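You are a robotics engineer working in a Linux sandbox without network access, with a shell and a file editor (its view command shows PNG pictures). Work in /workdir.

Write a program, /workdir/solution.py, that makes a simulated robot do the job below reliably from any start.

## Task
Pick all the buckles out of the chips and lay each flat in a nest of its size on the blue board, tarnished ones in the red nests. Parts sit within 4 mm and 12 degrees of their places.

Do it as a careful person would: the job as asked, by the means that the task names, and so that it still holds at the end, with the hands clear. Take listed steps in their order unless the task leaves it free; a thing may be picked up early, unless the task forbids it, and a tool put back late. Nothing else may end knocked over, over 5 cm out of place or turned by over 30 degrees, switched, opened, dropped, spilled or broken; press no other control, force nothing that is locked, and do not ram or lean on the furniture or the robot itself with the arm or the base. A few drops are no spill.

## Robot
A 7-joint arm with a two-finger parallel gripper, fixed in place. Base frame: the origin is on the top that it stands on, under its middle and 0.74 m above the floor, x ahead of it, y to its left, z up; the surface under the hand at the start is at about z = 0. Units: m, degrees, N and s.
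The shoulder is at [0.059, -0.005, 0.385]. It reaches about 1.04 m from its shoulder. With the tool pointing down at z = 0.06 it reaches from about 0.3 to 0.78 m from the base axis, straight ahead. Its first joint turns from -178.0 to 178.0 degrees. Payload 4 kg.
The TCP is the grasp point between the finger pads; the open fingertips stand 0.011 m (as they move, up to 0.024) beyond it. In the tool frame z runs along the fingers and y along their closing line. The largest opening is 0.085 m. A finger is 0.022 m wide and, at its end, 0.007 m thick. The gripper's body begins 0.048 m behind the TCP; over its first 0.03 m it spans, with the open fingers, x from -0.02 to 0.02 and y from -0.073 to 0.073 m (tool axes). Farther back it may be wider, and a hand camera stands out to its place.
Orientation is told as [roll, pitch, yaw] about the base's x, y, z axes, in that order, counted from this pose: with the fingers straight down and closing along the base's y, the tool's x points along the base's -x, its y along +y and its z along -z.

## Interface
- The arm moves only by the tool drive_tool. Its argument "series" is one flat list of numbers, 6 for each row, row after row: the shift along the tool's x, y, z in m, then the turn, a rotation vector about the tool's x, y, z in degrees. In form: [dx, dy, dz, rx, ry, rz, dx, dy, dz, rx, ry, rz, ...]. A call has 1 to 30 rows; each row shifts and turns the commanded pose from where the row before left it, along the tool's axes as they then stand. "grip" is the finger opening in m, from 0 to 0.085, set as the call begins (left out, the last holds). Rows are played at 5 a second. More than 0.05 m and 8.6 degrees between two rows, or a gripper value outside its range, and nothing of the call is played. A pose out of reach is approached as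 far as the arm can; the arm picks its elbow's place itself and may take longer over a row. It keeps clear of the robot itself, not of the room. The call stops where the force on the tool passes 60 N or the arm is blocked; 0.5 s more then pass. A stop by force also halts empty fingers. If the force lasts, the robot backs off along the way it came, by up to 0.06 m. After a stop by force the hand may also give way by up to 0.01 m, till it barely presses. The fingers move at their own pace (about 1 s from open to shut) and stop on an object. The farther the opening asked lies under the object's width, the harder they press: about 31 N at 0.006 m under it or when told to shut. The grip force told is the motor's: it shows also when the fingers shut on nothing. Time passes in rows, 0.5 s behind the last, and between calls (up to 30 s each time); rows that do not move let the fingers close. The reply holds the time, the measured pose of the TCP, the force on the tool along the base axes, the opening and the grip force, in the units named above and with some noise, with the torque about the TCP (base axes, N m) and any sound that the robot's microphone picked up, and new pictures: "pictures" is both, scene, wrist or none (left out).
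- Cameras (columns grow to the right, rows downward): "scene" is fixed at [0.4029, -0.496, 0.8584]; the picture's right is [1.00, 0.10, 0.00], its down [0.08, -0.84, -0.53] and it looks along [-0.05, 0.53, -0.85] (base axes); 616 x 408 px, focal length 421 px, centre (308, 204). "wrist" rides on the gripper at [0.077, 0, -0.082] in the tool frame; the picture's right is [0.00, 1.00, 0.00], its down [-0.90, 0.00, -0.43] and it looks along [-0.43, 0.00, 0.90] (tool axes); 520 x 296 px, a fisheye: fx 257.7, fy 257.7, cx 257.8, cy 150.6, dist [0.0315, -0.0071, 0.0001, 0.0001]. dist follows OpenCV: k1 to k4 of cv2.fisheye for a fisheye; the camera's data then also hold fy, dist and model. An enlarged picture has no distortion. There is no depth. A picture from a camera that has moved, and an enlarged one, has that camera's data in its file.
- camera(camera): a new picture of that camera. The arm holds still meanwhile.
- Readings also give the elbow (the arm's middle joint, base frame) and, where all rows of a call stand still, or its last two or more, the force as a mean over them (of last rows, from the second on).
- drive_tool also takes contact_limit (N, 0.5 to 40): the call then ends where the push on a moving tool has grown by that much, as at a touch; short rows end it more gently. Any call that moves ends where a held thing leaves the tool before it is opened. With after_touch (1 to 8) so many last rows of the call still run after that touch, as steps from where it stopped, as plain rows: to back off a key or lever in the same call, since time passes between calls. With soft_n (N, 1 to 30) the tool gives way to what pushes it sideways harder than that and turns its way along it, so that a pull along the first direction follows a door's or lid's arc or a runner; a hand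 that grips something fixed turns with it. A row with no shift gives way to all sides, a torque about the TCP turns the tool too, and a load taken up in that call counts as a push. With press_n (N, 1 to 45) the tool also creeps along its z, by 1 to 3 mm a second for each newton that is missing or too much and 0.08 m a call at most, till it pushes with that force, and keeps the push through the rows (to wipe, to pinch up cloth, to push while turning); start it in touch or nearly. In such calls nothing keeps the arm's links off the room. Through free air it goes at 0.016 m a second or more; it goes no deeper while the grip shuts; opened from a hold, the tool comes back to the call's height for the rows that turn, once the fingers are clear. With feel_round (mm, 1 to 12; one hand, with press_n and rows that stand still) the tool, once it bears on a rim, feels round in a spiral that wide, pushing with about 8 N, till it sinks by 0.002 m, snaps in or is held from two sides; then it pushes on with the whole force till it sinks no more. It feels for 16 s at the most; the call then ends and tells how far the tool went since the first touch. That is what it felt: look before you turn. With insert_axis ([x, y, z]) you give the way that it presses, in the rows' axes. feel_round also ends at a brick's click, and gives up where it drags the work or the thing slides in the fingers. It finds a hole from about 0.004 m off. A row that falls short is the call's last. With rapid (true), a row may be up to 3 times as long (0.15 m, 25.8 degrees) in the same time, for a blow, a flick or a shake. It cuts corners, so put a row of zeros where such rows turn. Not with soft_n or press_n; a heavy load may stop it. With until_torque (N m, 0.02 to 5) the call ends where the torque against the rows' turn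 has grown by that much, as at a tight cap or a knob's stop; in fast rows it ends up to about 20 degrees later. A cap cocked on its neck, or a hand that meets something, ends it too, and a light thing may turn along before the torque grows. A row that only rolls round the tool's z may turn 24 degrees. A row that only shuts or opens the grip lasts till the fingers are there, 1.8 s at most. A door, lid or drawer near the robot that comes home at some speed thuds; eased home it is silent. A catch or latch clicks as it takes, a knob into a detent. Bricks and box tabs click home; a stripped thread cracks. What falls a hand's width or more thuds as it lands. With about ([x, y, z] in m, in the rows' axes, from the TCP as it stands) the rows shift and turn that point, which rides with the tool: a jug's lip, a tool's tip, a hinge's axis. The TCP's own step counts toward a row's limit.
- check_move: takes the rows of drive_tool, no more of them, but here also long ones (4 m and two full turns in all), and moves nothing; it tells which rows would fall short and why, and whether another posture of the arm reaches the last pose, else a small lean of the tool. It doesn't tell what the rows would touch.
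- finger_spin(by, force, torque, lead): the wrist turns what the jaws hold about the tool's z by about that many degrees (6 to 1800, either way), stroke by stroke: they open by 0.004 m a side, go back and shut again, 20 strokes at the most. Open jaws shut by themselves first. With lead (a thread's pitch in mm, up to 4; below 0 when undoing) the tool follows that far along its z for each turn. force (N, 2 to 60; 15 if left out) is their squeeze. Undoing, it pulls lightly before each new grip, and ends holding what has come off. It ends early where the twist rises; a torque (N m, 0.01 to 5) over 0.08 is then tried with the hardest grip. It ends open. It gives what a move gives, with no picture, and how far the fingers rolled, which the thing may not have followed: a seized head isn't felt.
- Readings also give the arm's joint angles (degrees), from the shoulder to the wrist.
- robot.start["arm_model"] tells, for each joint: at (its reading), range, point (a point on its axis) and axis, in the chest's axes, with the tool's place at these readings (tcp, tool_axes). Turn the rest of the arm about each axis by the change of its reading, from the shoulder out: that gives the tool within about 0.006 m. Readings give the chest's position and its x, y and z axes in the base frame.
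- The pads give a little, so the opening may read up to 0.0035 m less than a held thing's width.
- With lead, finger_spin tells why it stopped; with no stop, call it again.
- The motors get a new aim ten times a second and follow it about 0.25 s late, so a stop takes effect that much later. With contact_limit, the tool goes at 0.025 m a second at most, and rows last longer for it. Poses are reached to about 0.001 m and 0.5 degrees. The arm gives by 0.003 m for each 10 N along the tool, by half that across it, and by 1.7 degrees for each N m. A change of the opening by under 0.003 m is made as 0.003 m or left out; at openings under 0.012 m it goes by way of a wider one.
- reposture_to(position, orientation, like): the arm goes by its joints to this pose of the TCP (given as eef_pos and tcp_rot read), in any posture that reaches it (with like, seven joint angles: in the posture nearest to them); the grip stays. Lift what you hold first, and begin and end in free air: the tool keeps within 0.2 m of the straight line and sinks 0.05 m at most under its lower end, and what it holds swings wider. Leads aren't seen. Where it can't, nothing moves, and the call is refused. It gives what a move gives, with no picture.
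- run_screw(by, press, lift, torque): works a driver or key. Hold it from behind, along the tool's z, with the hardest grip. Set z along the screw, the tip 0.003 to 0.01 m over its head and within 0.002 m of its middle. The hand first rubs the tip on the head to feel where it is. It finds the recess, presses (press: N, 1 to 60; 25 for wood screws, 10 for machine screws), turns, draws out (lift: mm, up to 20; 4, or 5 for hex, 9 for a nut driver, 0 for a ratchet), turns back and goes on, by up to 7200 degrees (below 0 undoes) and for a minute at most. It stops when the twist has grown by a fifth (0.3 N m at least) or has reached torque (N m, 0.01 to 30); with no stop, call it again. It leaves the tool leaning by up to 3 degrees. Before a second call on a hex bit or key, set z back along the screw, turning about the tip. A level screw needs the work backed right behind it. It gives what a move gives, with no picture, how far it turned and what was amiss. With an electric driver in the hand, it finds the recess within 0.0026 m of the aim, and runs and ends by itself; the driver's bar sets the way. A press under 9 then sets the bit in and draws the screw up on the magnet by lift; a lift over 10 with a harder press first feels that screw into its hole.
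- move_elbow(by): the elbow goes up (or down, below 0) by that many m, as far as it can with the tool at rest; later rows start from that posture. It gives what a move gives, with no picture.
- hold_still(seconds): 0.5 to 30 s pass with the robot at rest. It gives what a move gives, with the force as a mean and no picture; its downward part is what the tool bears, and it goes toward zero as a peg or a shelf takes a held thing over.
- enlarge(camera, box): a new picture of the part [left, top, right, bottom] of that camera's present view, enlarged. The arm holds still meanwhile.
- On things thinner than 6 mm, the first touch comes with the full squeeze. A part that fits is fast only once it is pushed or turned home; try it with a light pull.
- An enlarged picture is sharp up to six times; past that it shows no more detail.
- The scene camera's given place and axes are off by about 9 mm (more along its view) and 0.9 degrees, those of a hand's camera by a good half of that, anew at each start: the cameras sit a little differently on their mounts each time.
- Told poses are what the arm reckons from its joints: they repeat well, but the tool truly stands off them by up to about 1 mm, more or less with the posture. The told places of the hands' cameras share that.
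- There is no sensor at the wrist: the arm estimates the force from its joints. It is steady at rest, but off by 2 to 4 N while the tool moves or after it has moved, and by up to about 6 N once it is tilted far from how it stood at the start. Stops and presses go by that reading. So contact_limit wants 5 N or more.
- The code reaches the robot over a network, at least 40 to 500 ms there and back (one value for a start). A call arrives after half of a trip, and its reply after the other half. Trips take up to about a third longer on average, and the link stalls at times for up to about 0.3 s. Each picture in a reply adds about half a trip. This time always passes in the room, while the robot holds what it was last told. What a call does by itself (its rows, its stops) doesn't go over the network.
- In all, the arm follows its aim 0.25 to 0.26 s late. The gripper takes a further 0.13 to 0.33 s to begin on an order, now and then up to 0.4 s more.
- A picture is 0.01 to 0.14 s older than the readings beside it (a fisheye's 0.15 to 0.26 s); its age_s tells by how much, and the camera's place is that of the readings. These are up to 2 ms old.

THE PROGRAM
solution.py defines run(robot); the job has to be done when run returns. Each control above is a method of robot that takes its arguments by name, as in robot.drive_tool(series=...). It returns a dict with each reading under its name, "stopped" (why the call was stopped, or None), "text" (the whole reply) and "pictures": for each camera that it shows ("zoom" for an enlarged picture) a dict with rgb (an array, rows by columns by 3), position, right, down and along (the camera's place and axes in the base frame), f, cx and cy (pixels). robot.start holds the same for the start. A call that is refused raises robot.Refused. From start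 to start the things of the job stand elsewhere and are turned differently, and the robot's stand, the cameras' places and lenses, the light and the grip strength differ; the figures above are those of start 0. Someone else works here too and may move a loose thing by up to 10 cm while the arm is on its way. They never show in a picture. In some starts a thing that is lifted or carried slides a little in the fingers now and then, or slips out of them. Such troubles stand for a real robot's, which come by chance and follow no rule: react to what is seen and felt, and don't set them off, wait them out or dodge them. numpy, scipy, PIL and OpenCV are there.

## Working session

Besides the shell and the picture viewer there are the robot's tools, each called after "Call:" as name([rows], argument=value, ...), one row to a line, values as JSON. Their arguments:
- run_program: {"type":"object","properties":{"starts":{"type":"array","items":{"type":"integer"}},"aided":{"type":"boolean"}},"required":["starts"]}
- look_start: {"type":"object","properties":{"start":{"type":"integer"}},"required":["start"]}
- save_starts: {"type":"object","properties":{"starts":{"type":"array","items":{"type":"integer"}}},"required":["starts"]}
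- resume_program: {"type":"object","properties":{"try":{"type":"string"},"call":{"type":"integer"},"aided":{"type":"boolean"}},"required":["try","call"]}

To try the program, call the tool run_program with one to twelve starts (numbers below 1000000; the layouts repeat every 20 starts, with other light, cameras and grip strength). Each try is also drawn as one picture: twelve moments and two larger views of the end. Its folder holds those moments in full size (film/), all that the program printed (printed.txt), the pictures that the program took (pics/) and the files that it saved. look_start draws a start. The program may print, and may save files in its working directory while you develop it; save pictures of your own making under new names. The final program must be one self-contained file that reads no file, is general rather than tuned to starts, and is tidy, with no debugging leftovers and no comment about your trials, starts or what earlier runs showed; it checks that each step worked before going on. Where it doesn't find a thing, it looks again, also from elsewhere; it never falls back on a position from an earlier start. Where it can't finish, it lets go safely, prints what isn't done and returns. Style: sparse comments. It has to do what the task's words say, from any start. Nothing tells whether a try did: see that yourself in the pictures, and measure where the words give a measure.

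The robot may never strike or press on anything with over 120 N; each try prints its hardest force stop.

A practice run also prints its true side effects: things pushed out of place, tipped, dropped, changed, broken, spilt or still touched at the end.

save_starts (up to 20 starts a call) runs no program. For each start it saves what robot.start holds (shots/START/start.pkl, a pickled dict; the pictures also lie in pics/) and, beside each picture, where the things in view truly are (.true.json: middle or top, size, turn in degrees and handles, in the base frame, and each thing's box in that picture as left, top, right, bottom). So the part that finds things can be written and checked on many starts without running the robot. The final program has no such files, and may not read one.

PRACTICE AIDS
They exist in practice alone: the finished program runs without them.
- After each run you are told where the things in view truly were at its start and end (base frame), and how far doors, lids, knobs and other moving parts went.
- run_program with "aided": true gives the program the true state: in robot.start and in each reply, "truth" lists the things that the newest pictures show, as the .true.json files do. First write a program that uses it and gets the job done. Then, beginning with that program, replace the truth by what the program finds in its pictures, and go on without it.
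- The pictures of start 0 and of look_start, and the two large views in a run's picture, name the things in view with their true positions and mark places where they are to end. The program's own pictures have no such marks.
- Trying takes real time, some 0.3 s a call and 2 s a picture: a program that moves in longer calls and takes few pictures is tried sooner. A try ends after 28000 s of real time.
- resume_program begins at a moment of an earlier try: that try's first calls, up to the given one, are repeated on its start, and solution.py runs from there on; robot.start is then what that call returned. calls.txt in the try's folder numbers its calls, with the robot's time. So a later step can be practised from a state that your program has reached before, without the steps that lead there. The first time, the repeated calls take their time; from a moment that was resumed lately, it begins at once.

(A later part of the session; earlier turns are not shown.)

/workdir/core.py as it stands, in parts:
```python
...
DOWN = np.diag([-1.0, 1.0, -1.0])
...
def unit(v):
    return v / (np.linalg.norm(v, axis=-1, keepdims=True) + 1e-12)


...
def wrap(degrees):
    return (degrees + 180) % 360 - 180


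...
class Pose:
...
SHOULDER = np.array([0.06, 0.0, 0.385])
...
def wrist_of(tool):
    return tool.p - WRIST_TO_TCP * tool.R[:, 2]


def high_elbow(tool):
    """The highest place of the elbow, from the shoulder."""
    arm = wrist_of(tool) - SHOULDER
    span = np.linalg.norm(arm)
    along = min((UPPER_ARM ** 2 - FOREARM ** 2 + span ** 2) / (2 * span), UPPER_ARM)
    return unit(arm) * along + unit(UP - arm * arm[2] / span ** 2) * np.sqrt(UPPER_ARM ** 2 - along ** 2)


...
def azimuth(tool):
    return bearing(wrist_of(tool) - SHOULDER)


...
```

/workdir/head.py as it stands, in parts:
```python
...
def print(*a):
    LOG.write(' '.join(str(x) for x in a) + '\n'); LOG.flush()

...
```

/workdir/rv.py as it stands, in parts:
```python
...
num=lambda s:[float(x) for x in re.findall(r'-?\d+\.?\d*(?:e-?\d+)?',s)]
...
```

View /workdir/v/a.png

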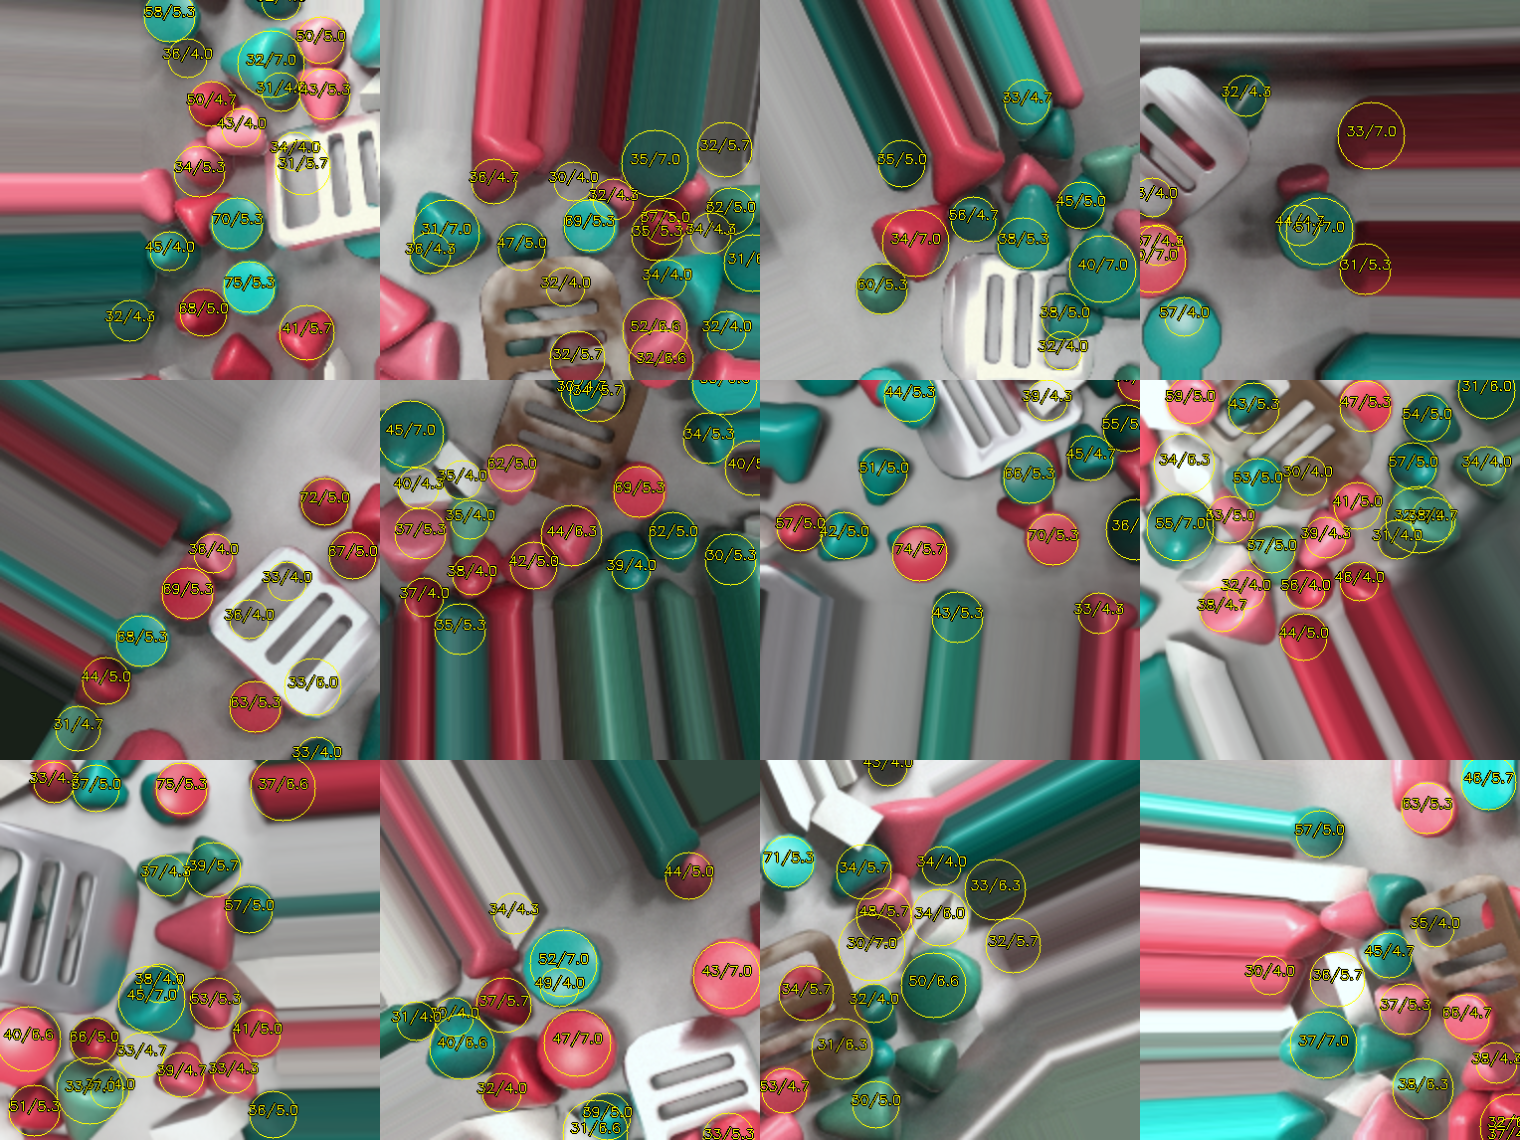

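```bash
cd /workdir && cat > t45.py <<'EOF'
from rv import *
import collections
rows=[]
for d in sorted(glob.glob('runs/02[01]_start*')):
    prev=None
    for l in open(d+'/log.txt'):
        if '    at [' in l:
            n=num(l.split(' at ')[1].split(' F ')[0]); P=Pose(n[:3],Rotation.from_euler('xyz',n[3:6],degrees=True).as_matrix()@DOWN); q=n[7:14]
            arm=wrist_of(P)-SHOULDER; out=high_elbow(P)[:2]@unit(arm[:2]); sw=wrap(q[0]-azimuth(P))
            ex=0.06*np.cos(np.radians(q[0]))+0.421*np.sin(np.radians(q[1]))*np.cos(np.radians(q[0]))
            if prev: rows.append((out,prev[0],sw,prev[1],ex,azimuth(P),np.linalg.norm(arm),q[1],d[-3:],l.split()[0],P.p))
            prev=(out,sw)
A=np.array([r[:8] for r in rows])
for lo,hi in ((0,.08),(.08,.1),(.1,.12),(.12,.15),(.15,.2),(.2,.25),(.25,.5)):
    k=(A[:,0]>lo)&(A[:,0]<=hi); print(lo,hi,k.sum(),'swivel pct',np.percentile(abs(A[k,2]),[50,95,100]).round(),'min elbow x',A[k,4].min().round(2))
seen=set()
for r in sorted(rows,key=lambda r:r[4]):
    key=(r[8],int(r[9])//40)
    if r[4]<-0.1 and key not in seen: seen.add(key); print(np.round(r[:8],2),r[8],r[9],r[10].round(2))
    if len(seen)>13: break
EOF
python3 t45.py
```

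```text
0 0.08 175 swivel pct [23. 60. 65.] min elbow x -0.34
0.08 0.1 166 swivel pct [27. 59. 63.] min elbow x -0.36
0.1 0.12 162 swivel pct [22. 57. 59.] min elbow x -0.36
0.12 0.15 278 swivel pct [25. 53. 55.] min elbow x -0.35
0.15 0.2 392 swivel pct [17. 45. 53.] min elbow x -0.33
0.2 0.25 444 swivel pct [18. 41. 47.] min elbow x -0.13
0.25 0.5 16953 swivel pct [14. 32. 49.] min elbow x -0.41
[  0.31   0.26  38.12  26.76  -0.41 119.88   0.39  64.  ] t82 2557 [-0.05  0.32  0.07]
[ 0.1   0.1  56.18 56.95 -0.36 89.82  0.35 63.  ] 106 2917 [0.1  0.27 0.25]
[ 0.1   0.1  58.96 58.49 -0.35 99.04  0.35 49.  ] 106 3264 [0.04 0.27 0.24]
[ 0.1   0.1  58.38 58.33 -0.35 97.62  0.34 50.  ] 106 2975 [0.05 0.27 0.24]
[ 0.12  0.07 52.51 59.57 -0.35 87.49  0.36 69.  ] 106 3168 [0.12 0.29 0.24]
[  0.32   0.26  33.74  -7.54  -0.34 109.26   0.41  62.  ] t82 1322 [0.04 0.28 0.09]
[ 0.09  0.11 59.98 57.29 -0.34 92.02  0.33 51.  ] 106 2923 [0.08 0.28 0.24]
[ 0.4   0.3  42.28  1.82 -0.33 90.72  0.39 93.  ] 103 513 [0.33 0.31 0.06]
[  0.4    0.31 -38.35  23.82  -0.31 -92.65   0.44  95.  ] 100 1948 [ 0.24 -0.21  0.06]
[ 0.4   0.3  38.16 13.93 -0.31 91.84  0.34 87.  ] t86 1100 [0.32 0.31 0.07]
[  0.34   0.35  16.58  11.76  -0.29 118.42   0.5   57.  ] t83 2203 [-0.07  0.25  0.14]
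[  0.34   0.34  16.18   9.63  -0.29 118.82   0.5   57.  ] 103 1126 [-0.07  0.25  0.14]
[ 0.39  0.3  37.41 -7.5  -0.29 89.59  0.38 84.  ] t83 707 [0.32 0.31 0.06]
[  0.41   0.37 -47.14 -44.99  -0.28 -80.86   0.37 107.  ] t80 2286 [ 0.38 -0.34  0.06]
```

```bash
cd /workdir && wc -l src/*.py && cat src/a_geometry.py src/b_robot.py src/c_view.py
```

```text
   137 src/a_geometry.py
   130 src/b_robot.py
   178 src/c_view.py
   274 src/d_kit.py
   272 src/e_buckle.py
   256 src/f_arm.py
   190 src/g_grip.py
   657 src/h_job.py
  2094 total
"""Picks the buckles out of the chips and lays each in a nest of its size on the blue board."""
import contextlib
import copy
import itertools

import cv2
import numpy as np
from scipy import fft
from scipy.optimize import least_squares
from scipy.spatial.transform import Rotation

MM = 0.001
UP = np.array([0.0, 0.0, 1.0])
DOWN = np.diag([-1.0, 1.0, -1.0])


# ---------------------------------------------------------------- geometry

def turn(vector):
    return cv2.Rodrigues(np.asarray(vector, float))[0]


def turn_vector(R):
    return Rotation.from_matrix(R).as_rotvec()


def about(axis, degrees):
    return turn(np.eye(3)['xyz'.index(axis)] * np.radians(degrees))


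def unit(v):
    return v / (np.linalg.norm(v, axis=-1, keepdims=True) + 1e-12)


def bearing(v):
    return np.degrees(np.arctan2(v[1], v[0]))


def wrap(degrees):
    return (degrees + 180) % 360 - 180


def apart(a, b):
    return np.hypot(a[0] - b[0], a[1] - b[1])


def swing(a, b):
    """The rotation vector of the shortest turn from direction a to direction b."""
    axis = np.cross(a, b)
    return unit(axis) * np.arctan2(np.linalg.norm(axis), a @ b)


def aimed(heading, lean=0.0):
    """Tool axes with the camera looking along the heading and the wrist leaning that way."""
    return about('z', heading) @ DOWN @ about('y', lean)


class Pose:
    def __init__(self, p=(0, 0, 0), R=np.eye(3)):
        self.p, self.R = np.array(p, float), R

    def __matmul__(self, other):
        return Pose(self(other.p), self.R @ other.R)

    def __call__(self, points):
        return np.asarray(points) @ self.R.T + self.p

    def local(self, points):
        return (np.asarray(points) - self.p) @ self.R

    def inverse(self):
        return Pose(-self.p @ self.R, self.R.T)

    def shifted(self, by):
        return Pose(self.p + by, self.R)

    def at_height(self, z):
        return Pose((self.p[0], self.p[1], z), self.R)

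    def nudged(self, by):
        return self @ Pose(by[:3], turn(by[3:6]))

    @property
    def yaw(self):
        return bearing((turn(swing(self.R[:, 2], UP)) @ self.R)[:, 0])

    @property
    def tilt(self):
        return np.degrees(np.arccos(np.clip(self.R[2, 2], -1, 1)))


def box(xs, ys, zs):
    return np.sort([xs, ys, zs], axis=1).T


def box_gap(points, corners):
    d = np.maximum(corners[0] - points, points - corners[1])
    return np.linalg.norm(np.maximum(d, 0), axis=-1) + np.minimum(d.max(-1), 0)


def box_points(corners, step):
    axes = [np.linspace(a, b, 2 + int((b - a) / step)) for a, b in corners.T]
    grid = np.stack(np.meshgrid(*axes), -1).reshape(-1, 3)
    return grid[box_gap(grid, corners) > -1e-9]


def hidden(eye, points, boxes):
    """Which of the points lie behind one of the boxes."""
    slope = 1 / (eye - points + 1e-12)
    result = np.zeros(len(points), bool)
    for low, high in boxes:
        a, b = (low + 0.15 * MM - points) * slope, (high - 0.15 * MM - points) * slope
        enter, leave = np.minimum(a, b).max(1), np.maximum(a, b).min(1)
        result |= (leave > enter) & (leave > 0) & (enter < 1)
    return result


def rounded(half_width, y0, y1, r0, r1, step):
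    """Points round a rounded rectangle, with their outward normals."""
    corners = [(half_width - r1, y1 - r1, r1), (r1 - half_width, y1 - r1, r1),
               (r0 - half_width, y0 + r0, r0), (half_width - r0, y0 + r0, r0)]
    points, normals = [], []
    for i, (x, y, r) in enumerate(corners):
        count = max(1, round(r * np.pi / 2 / step))
        for angle in (i + (np.arange(count) + 0.5) / count) * np.pi / 2:
            normals.append(np.array([np.cos(angle), np.sin(angle)]))
            points.append((x, y) + r * normals[-1])
        normal = np.array([np.cos((i + 1) * np.pi / 2), np.sin((i + 1) * np.pi / 2)])
        x2, y2, r2 = corners[(i + 1) % 4]
        a, b = (x, y) + r * normal, (x2, y2) + r2 * normal
        count = round(np.linalg.norm(b - a) / step)
        for share in (np.arange(count) + 0.5) / max(count, 1):
            normals.append(normal)
            points.append(a + share * (b - a))
    return np.array(points), np.array(normals)


# ---------------------------------------------------------------- the robot's own shape

SHOULDER = np.array([0.06, 0.0, 0.385])
UPPER_ARM, FOREARM, WRIST_TO_TCP = 0.421, 0.314, 0.31
BASE_PLATE = box((-0.08, 0.12), (-0.13, 0.22), (0.0685, 0.10))
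BASE_POSTS = [((0.0, 0.0), 0.115, 0.0, 0.07), ((0.06, 0.0), 0.06, 0.1, 0.45),
              ((-0.058, 0.175), 0.034, 0.1, 1.2), ((-0.058, 0.175), 0.045, 0.1, 0.108)]
CAMERA = Pose((0.0768, 0.0, -0.0814), about('y', -25.5) @ about('z', 90))
WIDE_OPEN = 0.085
PAD = 0.011


def fingertip(opening):
    """How far the fingertips stand beyond the TCP."""
    return 0.011 + 0.05715 * (np.sqrt(1 - (opening / 0.1143 - 0.0924) ** 2) - 0.759)


def hand_boxes(opening):
    tip, inner, links = fingertip(opening), opening / 2, 0.052 + opening / 4
    boxes = [box((-PAD, PAD), (s * inner, s * (inner + 0.0075)), (tip - 0.038, tip)) for s in (-1, 1)]
    boxes += [box((-0.0135, 0.0135), (s * inner, s * (inner + 0.02)), (-0.04, tip - 0.036)) for s in (-1, 1)]
    return boxes + [box((-0.0175, 0.0175), (-links, links), (-0.057, -0.036)),
                    box((-0.0195, 0.0195), (-links, links), (-0.10, -0.057)),
                    box((-0.035, 0.035), (-0.035, 0.035), (-0.16, -0.10)),
                    box((0.058, 0.096), (-0.016, 0.016), (-0.10, -0.066)),
                    box((0.03, 0.08), (-0.05, 0.05), (-0.165, -0.14)),
                    box((-0.052, -0.033), (-0.017, 0.017), (-0.117, -0.08))]


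class Hand:
    """The hand and wrist as points with radii, in the tool frame."""
    shapes = {}

    def __init__(self, opening):
        boxes = hand_boxes(opening)
        self.fingers = np.vstack([box_points(b, 0.004) for b in boxes[:2]])
        ends = np.vstack([box_points(b, 1.5 * MM) for b in boxes[:2]])
        self.tips = ends[ends[:, 2] > fingertip(opening) - 0.013]
        self.soles = ends[ends[:, 2] > fingertip(opening) - 1e-6][::3]
        body = np.vstack([box_points(b, 0.008) for b in boxes[2:]])
        wrist = [(0, 0, z) for z in np.arange(-0.19, -0.33, -0.02)]
        self.body = np.vstack([body, wrist])
        self.radii = np.r_[np.zeros(len(body)), np.full(len(wrist), 0.048)]

    @classmethod
    def at(cls, opening):
        key = round(opening / MM)
        if key not in cls.shapes:
            cls.shapes[key] = cls(key * MM)
        return cls.shapes[key]


def wrist_of(tool):
    return tool.p - WRIST_TO_TCP * tool.R[:, 2]


def high_elbow(tool):
    """The highest place of the elbow, from the shoulder."""
    arm = wrist_of(tool) - SHOULDER
    span = np.linalg.norm(arm)
    along = min((UPPER_ARM ** 2 - FOREARM ** 2 + span ** 2) / (2 * span), UPPER_ARM)
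    return unit(arm) * along + unit(UP - arm * arm[2] / span ** 2) * np.sqrt(UPPER_ARM ** 2 - along ** 2)


def within_reach(tool):
    """Whether the arm gets there without folding its wrist too far or tipping back over its shoulder."""
    arm, elbow = wrist_of(tool) - SHOULDER, high_elbow(tool)
    return (0.256 < np.linalg.norm(arm) < 0.715 and np.hypot(*arm[:2]) > 0.17 and elbow[:2] @ unit(arm[:2]) > 0.06
            and unit(arm - elbow) @ tool.R[:, 2] > np.cos(np.radians(108)))


def base_gap(points):
    gap = box_gap(points, BASE_PLATE)
    for centre, radius, bottom, top in BASE_POSTS:
        beside = np.linalg.norm(points[:, :2] - centre, axis=1) - radius
        gap = np.minimum(gap, np.maximum.reduce([beside, bottom - points[:, 2], points[:, 2] - top]))
    return gap


def lean_and_heading(R):
    lean = swing(-UP, R[:, 2])
    return lean, bearing(-(turn(-lean) @ R)[:, 0])


def azimuth(tool):
    return bearing(wrist_of(tool) - SHOULDER)


def winding(tool):
    """The hand's heading against the arm's; the last joint ends where it passes 0 or 360."""
    return (lean_and_heading(tool.R)[1] - azimuth(tool)) % 360


def between(a, b, step, degrees, twist=None):
    """Evenly spaced poses from a to b, the heading changing by twist on the way."""
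    (lean_a, heading_a), (lean_b, heading_b) = lean_and_heading(a.R), lean_and_heading(b.R)
    if twist is None:
        twist = wrap(heading_b - heading_a)
    angle = np.hypot(twist, np.degrees(np.linalg.norm(lean_b - lean_a))) * 1.05
    count = max(1, int(np.ceil(max(np.linalg.norm(b.p - a.p) / step, angle / degrees))))
    return [Pose(a.p + s * (b.p - a.p), turn(lean_a + s * (lean_b - lean_a)) @ aimed(heading_a + s * twist))
            for s in np.arange(1, count + 1) / count]


def way_between(a, b, step=0.035, degrees=8):
    """The poses from one stop to another, each given as a pose and its winding."""
    return between(a[0], b[0], step, degrees, b[1] - a[1] + wrap(azimuth(b[0]) - azimuth(a[0])))


def stops_between(a, b, count, spread, random):
    """Stops drawn round the way from a to b, the smallest detours first."""
    leans, stops = [lean_and_heading(stop[0].R)[0] for stop in (a, b)], []
    for share in random.uniform(-0.3, 1.3, count):
        along, leaning, wound = np.clip(share + random.normal(0, (0, 0.3, 0.3)), 0, 1)
        place = a[0].p + along * (b[0].p - a[0].p) + spread * (random.normal(size=3) + 0.7 * UP)
        lean = turn((leans[0] + leaning * (leans[1] - leans[0])) * min(random.uniform(0, 1.5), 1))
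        wound = a[1] + wound * (b[1] - a[1])
        stops.append((Pose(place, lean @ aimed(wound + azimuth(Pose(place, lean @ DOWN)))), wound))
    return sorted(stops, key=lambda stop: effort(a, stop) + effort(stop, b))


def effort(a, b):
    return np.linalg.norm(np.r_[a[0].p - b[0].p, 0.3 * (a[0].R[:, 2] - b[0].R[:, 2]), (a[1] - b[1]) / 500])


def rows_along(start, path):
    steps = [a.inverse() @ b for a, b in zip([start] + path, path)]
    return [[float(x) for x in np.r_[s.p, np.degrees(turn_vector(s.R))]] for s in steps]


# ---------------------------------------------------------------- pictures

class View:
    """A picture with its camera; mount corrects the camera's told pose and gains its colour cast."""

    def __init__(self, picture, tool=None, opening=WIDE_OPEN, mount=np.zeros(6), gains=np.ones(3)):
        axes = np.array([picture['right'], picture['down'], picture['along']], float).T
        u, _, vt = np.linalg.svd(axes)
        self.told = Pose(picture['position'], u @ vt)
        self.rgb = (picture['rgb'] * gains).astype(np.float32)
        self.f, self.centre = picture['f'], np.array([picture['cx'], picture['cy']])
        self.dist = picture['dist'] if picture.get('model') == 'fisheye' else None
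        self.size = np.array(self.rgb.shape[1::-1])
        self.tool, self.opening, self.mount = tool, opening, mount
        self.cache = {}

    @property
    def pose(self):
        return self.told.nudged(self.mount)

    def project(self, points, pose=None):
        q = (pose or self.pose).local(points)
        if self.dist is None:
            return self.centre + self.f * q[..., :2] / np.maximum(q[..., 2:], 1e-4)
        r = np.linalg.norm(q[..., :2], axis=-1, keepdims=True) + 1e-12
        angle = np.arctan2(r, q[..., 2:])
        bent = angle * np.polyval([*self.dist[::-1], 1], angle ** 2)
        return self.centre + self.f * q[..., :2] * bent / r

    def inside(self, pixels, margin=2):
        return ((pixels > margin) & (pixels < self.size - 1 - margin)).all(-1)

    def shows(self, points):
        """Which points are in the picture and not behind the hand or the base plate."""
        eye = self.pose.p
        seen = self.inside(self.project(points)) & ~hidden(eye, points, [BASE_PLATE])
        if self.tool is not None:
            grown = [b + [[-MM], [MM]] for b in hand_boxes(self.opening)[:6]]
            seen &= ~hidden(self.tool.local(eye), self.tool.local(points), grown)
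        return seen

    def sample(self, image, pixels):
        pixels = np.asarray(pixels, np.float32)
        if pixels.size == 0:
            return np.zeros(pixels.shape[:-1] + image.shape[2:])
        if pixels.ndim == 2:
            return self.sample(image, pixels[None])[0]
        return cv2.remap(image, pixels[..., 0], pixels[..., 1], cv2.INTER_LINEAR, borderMode=cv2.BORDER_REPLICATE)

    def colour(self, name):
        if 'blue' not in self.cache:
            smooth = cv2.GaussianBlur(self.rgb / 255, (0, 0), 0.8)
            hue, saturation, value = cv2.split(cv2.cvtColor(smooth, cv2.COLOR_RGB2HSV))
            for key, middle, spread, least in COLOURS:
                mask = (np.abs(wrap(hue - middle)) < spread) & (saturation > least) & (value > 0.07)
                self.cache[key] = mask.astype(np.float32)
            self.cache.update(saturation=saturation, value=value)
            self.cache['chip'] = np.maximum(self.cache['pink'], self.cache['teal'])
            self.cache['board'] = np.maximum(self.cache['blue'], self.cache['red'])
            red, green, blue = cv2.split(np.log(smooth + 0.05))
            self.cache['redness'] = np.log((smooth[..., 0] + 0.1) / (smooth[..., 1] + 0.1))
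            self.cache['tarnish'] = np.minimum((red - blue) / 2, green - blue)
        return self.cache[name]

    @property
    def gradients(self):
        """The structure tensor of the logarithmic colours."""
        if 'gradients' not in self.cache:
            image = cv2.GaussianBlur(np.log(self.rgb + 20), (0, 0), 0.9)
            gy, gx = np.gradient(image, axis=(0, 1))
            self.cache['gradients'] = np.dstack([(gx * gx).mean(2), (gx * gy).mean(2), (gy * gy).mean(2)])
        return self.cache['gradients']

    def edge_strength(self, pixels, normals):
        xx, xy, yy = np.moveaxis(self.sample(self.gradients, pixels), -1, 0)
        nx, ny = normals[..., 0], normals[..., 1]
        across = np.maximum(xx * nx * nx + 2 * xy * nx * ny + yy * ny * ny, 0)
        return np.maximum(np.sqrt(across) - np.sqrt(np.maximum(xx + yy - across, 0)), 0)

    def outline(self, points, tangents, pose=None):
        pixels = self.project(points, pose)
        along = unit(self.project(points + 1e-4 * tangents, pose) - pixels)
        return pixels, along[:, ::-1] * (1, -1)


COLOURS = [('blue', 225, 22, 0.25), ('red', 5, 15, 0.45), ('pink', 346, 11, 0.36), ('teal', 168, 24, 0.40)]


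def fit_edges(model, start, spread, reaches, contrast):
    """Moves the parameters until the model's edges lie on the pictures' edges.

    model(x) gives (view, camera pose, points, tangents) for each picture; spread is how far
    each parameter is expected to be from start, and reaches how many metres to search."""
    x = np.array(start, float)
    spread = np.asarray(spread, float)
    for reach in reaches:
        now = model(x)
        tried = [model(x + d) for d in np.diag(spread * 1e-3)]
        slopes, offsets, likelihoods, widths = [], [], [], []
        for i, (view, camera, points, tangents) in enumerate(now):
            if len(points) == 0:
                continue
            pixels, normals = view.outline(points, tangents, camera)
            width = max(0.7, reach * view.f / np.linalg.norm(points.mean(0) - camera.p) / 2)
            steps = np.linspace(-2.5 * width, 2.5 * width, 41)
            profile = view.edge_strength(pixels[:, None] + steps[:, None] * normals[:, None], normals[:, None])
            profile = cv2.GaussianBlur(profile.astype(np.float32), (5, 1), 0.25 / (steps[1] - steps[0]) + 0.3)
            before, middle, after = profile[:, :-2], profile[:, 1:-1], profile[:, 2:]
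            peak = (middle > before) & (middle >= after) & view.inside(pixels)[:, None]
            shift = np.clip((after - before) / (4 * middle - 2 * before - 2 * after + 1e-9), -0.5, 0.5)
            offsets.append(steps[1:-1] + shift * (steps[1] - steps[0]))
            likelihoods.append(peak * middle ** 2 / (middle ** 2 + contrast ** 2) * (1 + np.minimum(middle / contrast, 4)) / 3)
            slopes.append(np.stack([((view.project(t[i][2], t[i][1]) - pixels) * normals).sum(1) for t in tried], 1) * 1e3)
            widths.append(np.full(len(points), width))
        if not slopes:
            break
        J, offset, likelihood = np.vstack(slopes), np.vstack(offsets), np.vstack(likelihoods)
        width, step = np.concatenate(widths), np.zeros(len(x))
        for _ in range(4):
            weight = likelihood * np.exp(-0.5 * ((offset - (J @ step)[:, None]) / width[:, None]) ** 2)
            weight /= (weight.sum(1, keepdims=True) + 0.15) * (2 * width[:, None]) ** 2
            normal = J.T @ (J * weight.sum(1, keepdims=True)) + np.eye(len(x))
            step = np.linalg.solve(normal, J.T @ (weight * offset).sum(1) - (x - start) / spread)
        x += step * spread
    return x


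def edge_support(view, points, tangents, contrast):
    """For each point, from 0 to 1, how clearly an edge of its direction runs through it."""
    pixels, normals = view.outline(points, tangents)
    strength = view.edge_strength(pixels, normals)
    return strength ** 2 / (strength ** 2 + contrast ** 2)


def best_outline(poses, points, inward, views):
    """The pose at which a grey or white thing's outline parts it best from the green table."""
    total = np.zeros(len(poses))
    for view in views:
        seen = view.shows(poses[len(poses) // 2](points))
        for side in (1, -1):
            places = np.stack([pose(points[seen] + side * inward[seen]) for pose in poses])
            total += side * np.clip(view.sample(view.colour('redness'), view.project(places)), -0.2, 0.02).sum(1)
    return poses[int(total.argmax())]


def floor_grid(centre, half, step, z):
    xs = np.arange(-half, half + step / 2, step)
    x, y = np.meshgrid(xs + centre[0], xs + centre[1])
    return np.dstack([x, y, np.full_like(x, z)])


def colour_map(views, name, grid):
    """On a grid of places, the share of the pictures that show that colour there, and where any shows them."""
    total, count = np.zeros(grid.shape[:2], np.float32), np.zeros(grid.shape[:2], np.float32)
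    for view in views:
        seen = view.shows(grid.reshape(-1, 3)).reshape(grid.shape[:2])
        total += seen * view.sample(view.colour(name), view.project(grid))
        count += seen
    return total / np.maximum(count, 1), count > 0


def best_placement(grid, maps, pattern, half):
    """The level pose at which pattern(x, y), one weight for each map, agrees best with the maps."""
    step = grid[0, 1, 0] - grid[0, 0, 0]
    cells = int(half / step)
    patch = floor_grid((0, 0), cells * step, step, 0)
    stack = cv2.copyMakeBorder(np.dstack(maps).astype(np.float32), *[cells] * 4, cv2.BORDER_CONSTANT)
    best = (-np.inf, None)
    for yaw in range(0, 360, 3):
        local = patch @ about('z', yaw)
        template = np.dstack(pattern(local[..., 0], local[..., 1])).astype(np.float32)
        _, score, _, (column, row) = cv2.minMaxLoc(cv2.matchTemplate(stack, template, cv2.TM_CCORR))
        score /= np.maximum(template, 0).sum()
        if score > best[0]:
            best = (score, Pose(grid[row, column] * (1, 1, 0), about('z', yaw)))
    return best
```

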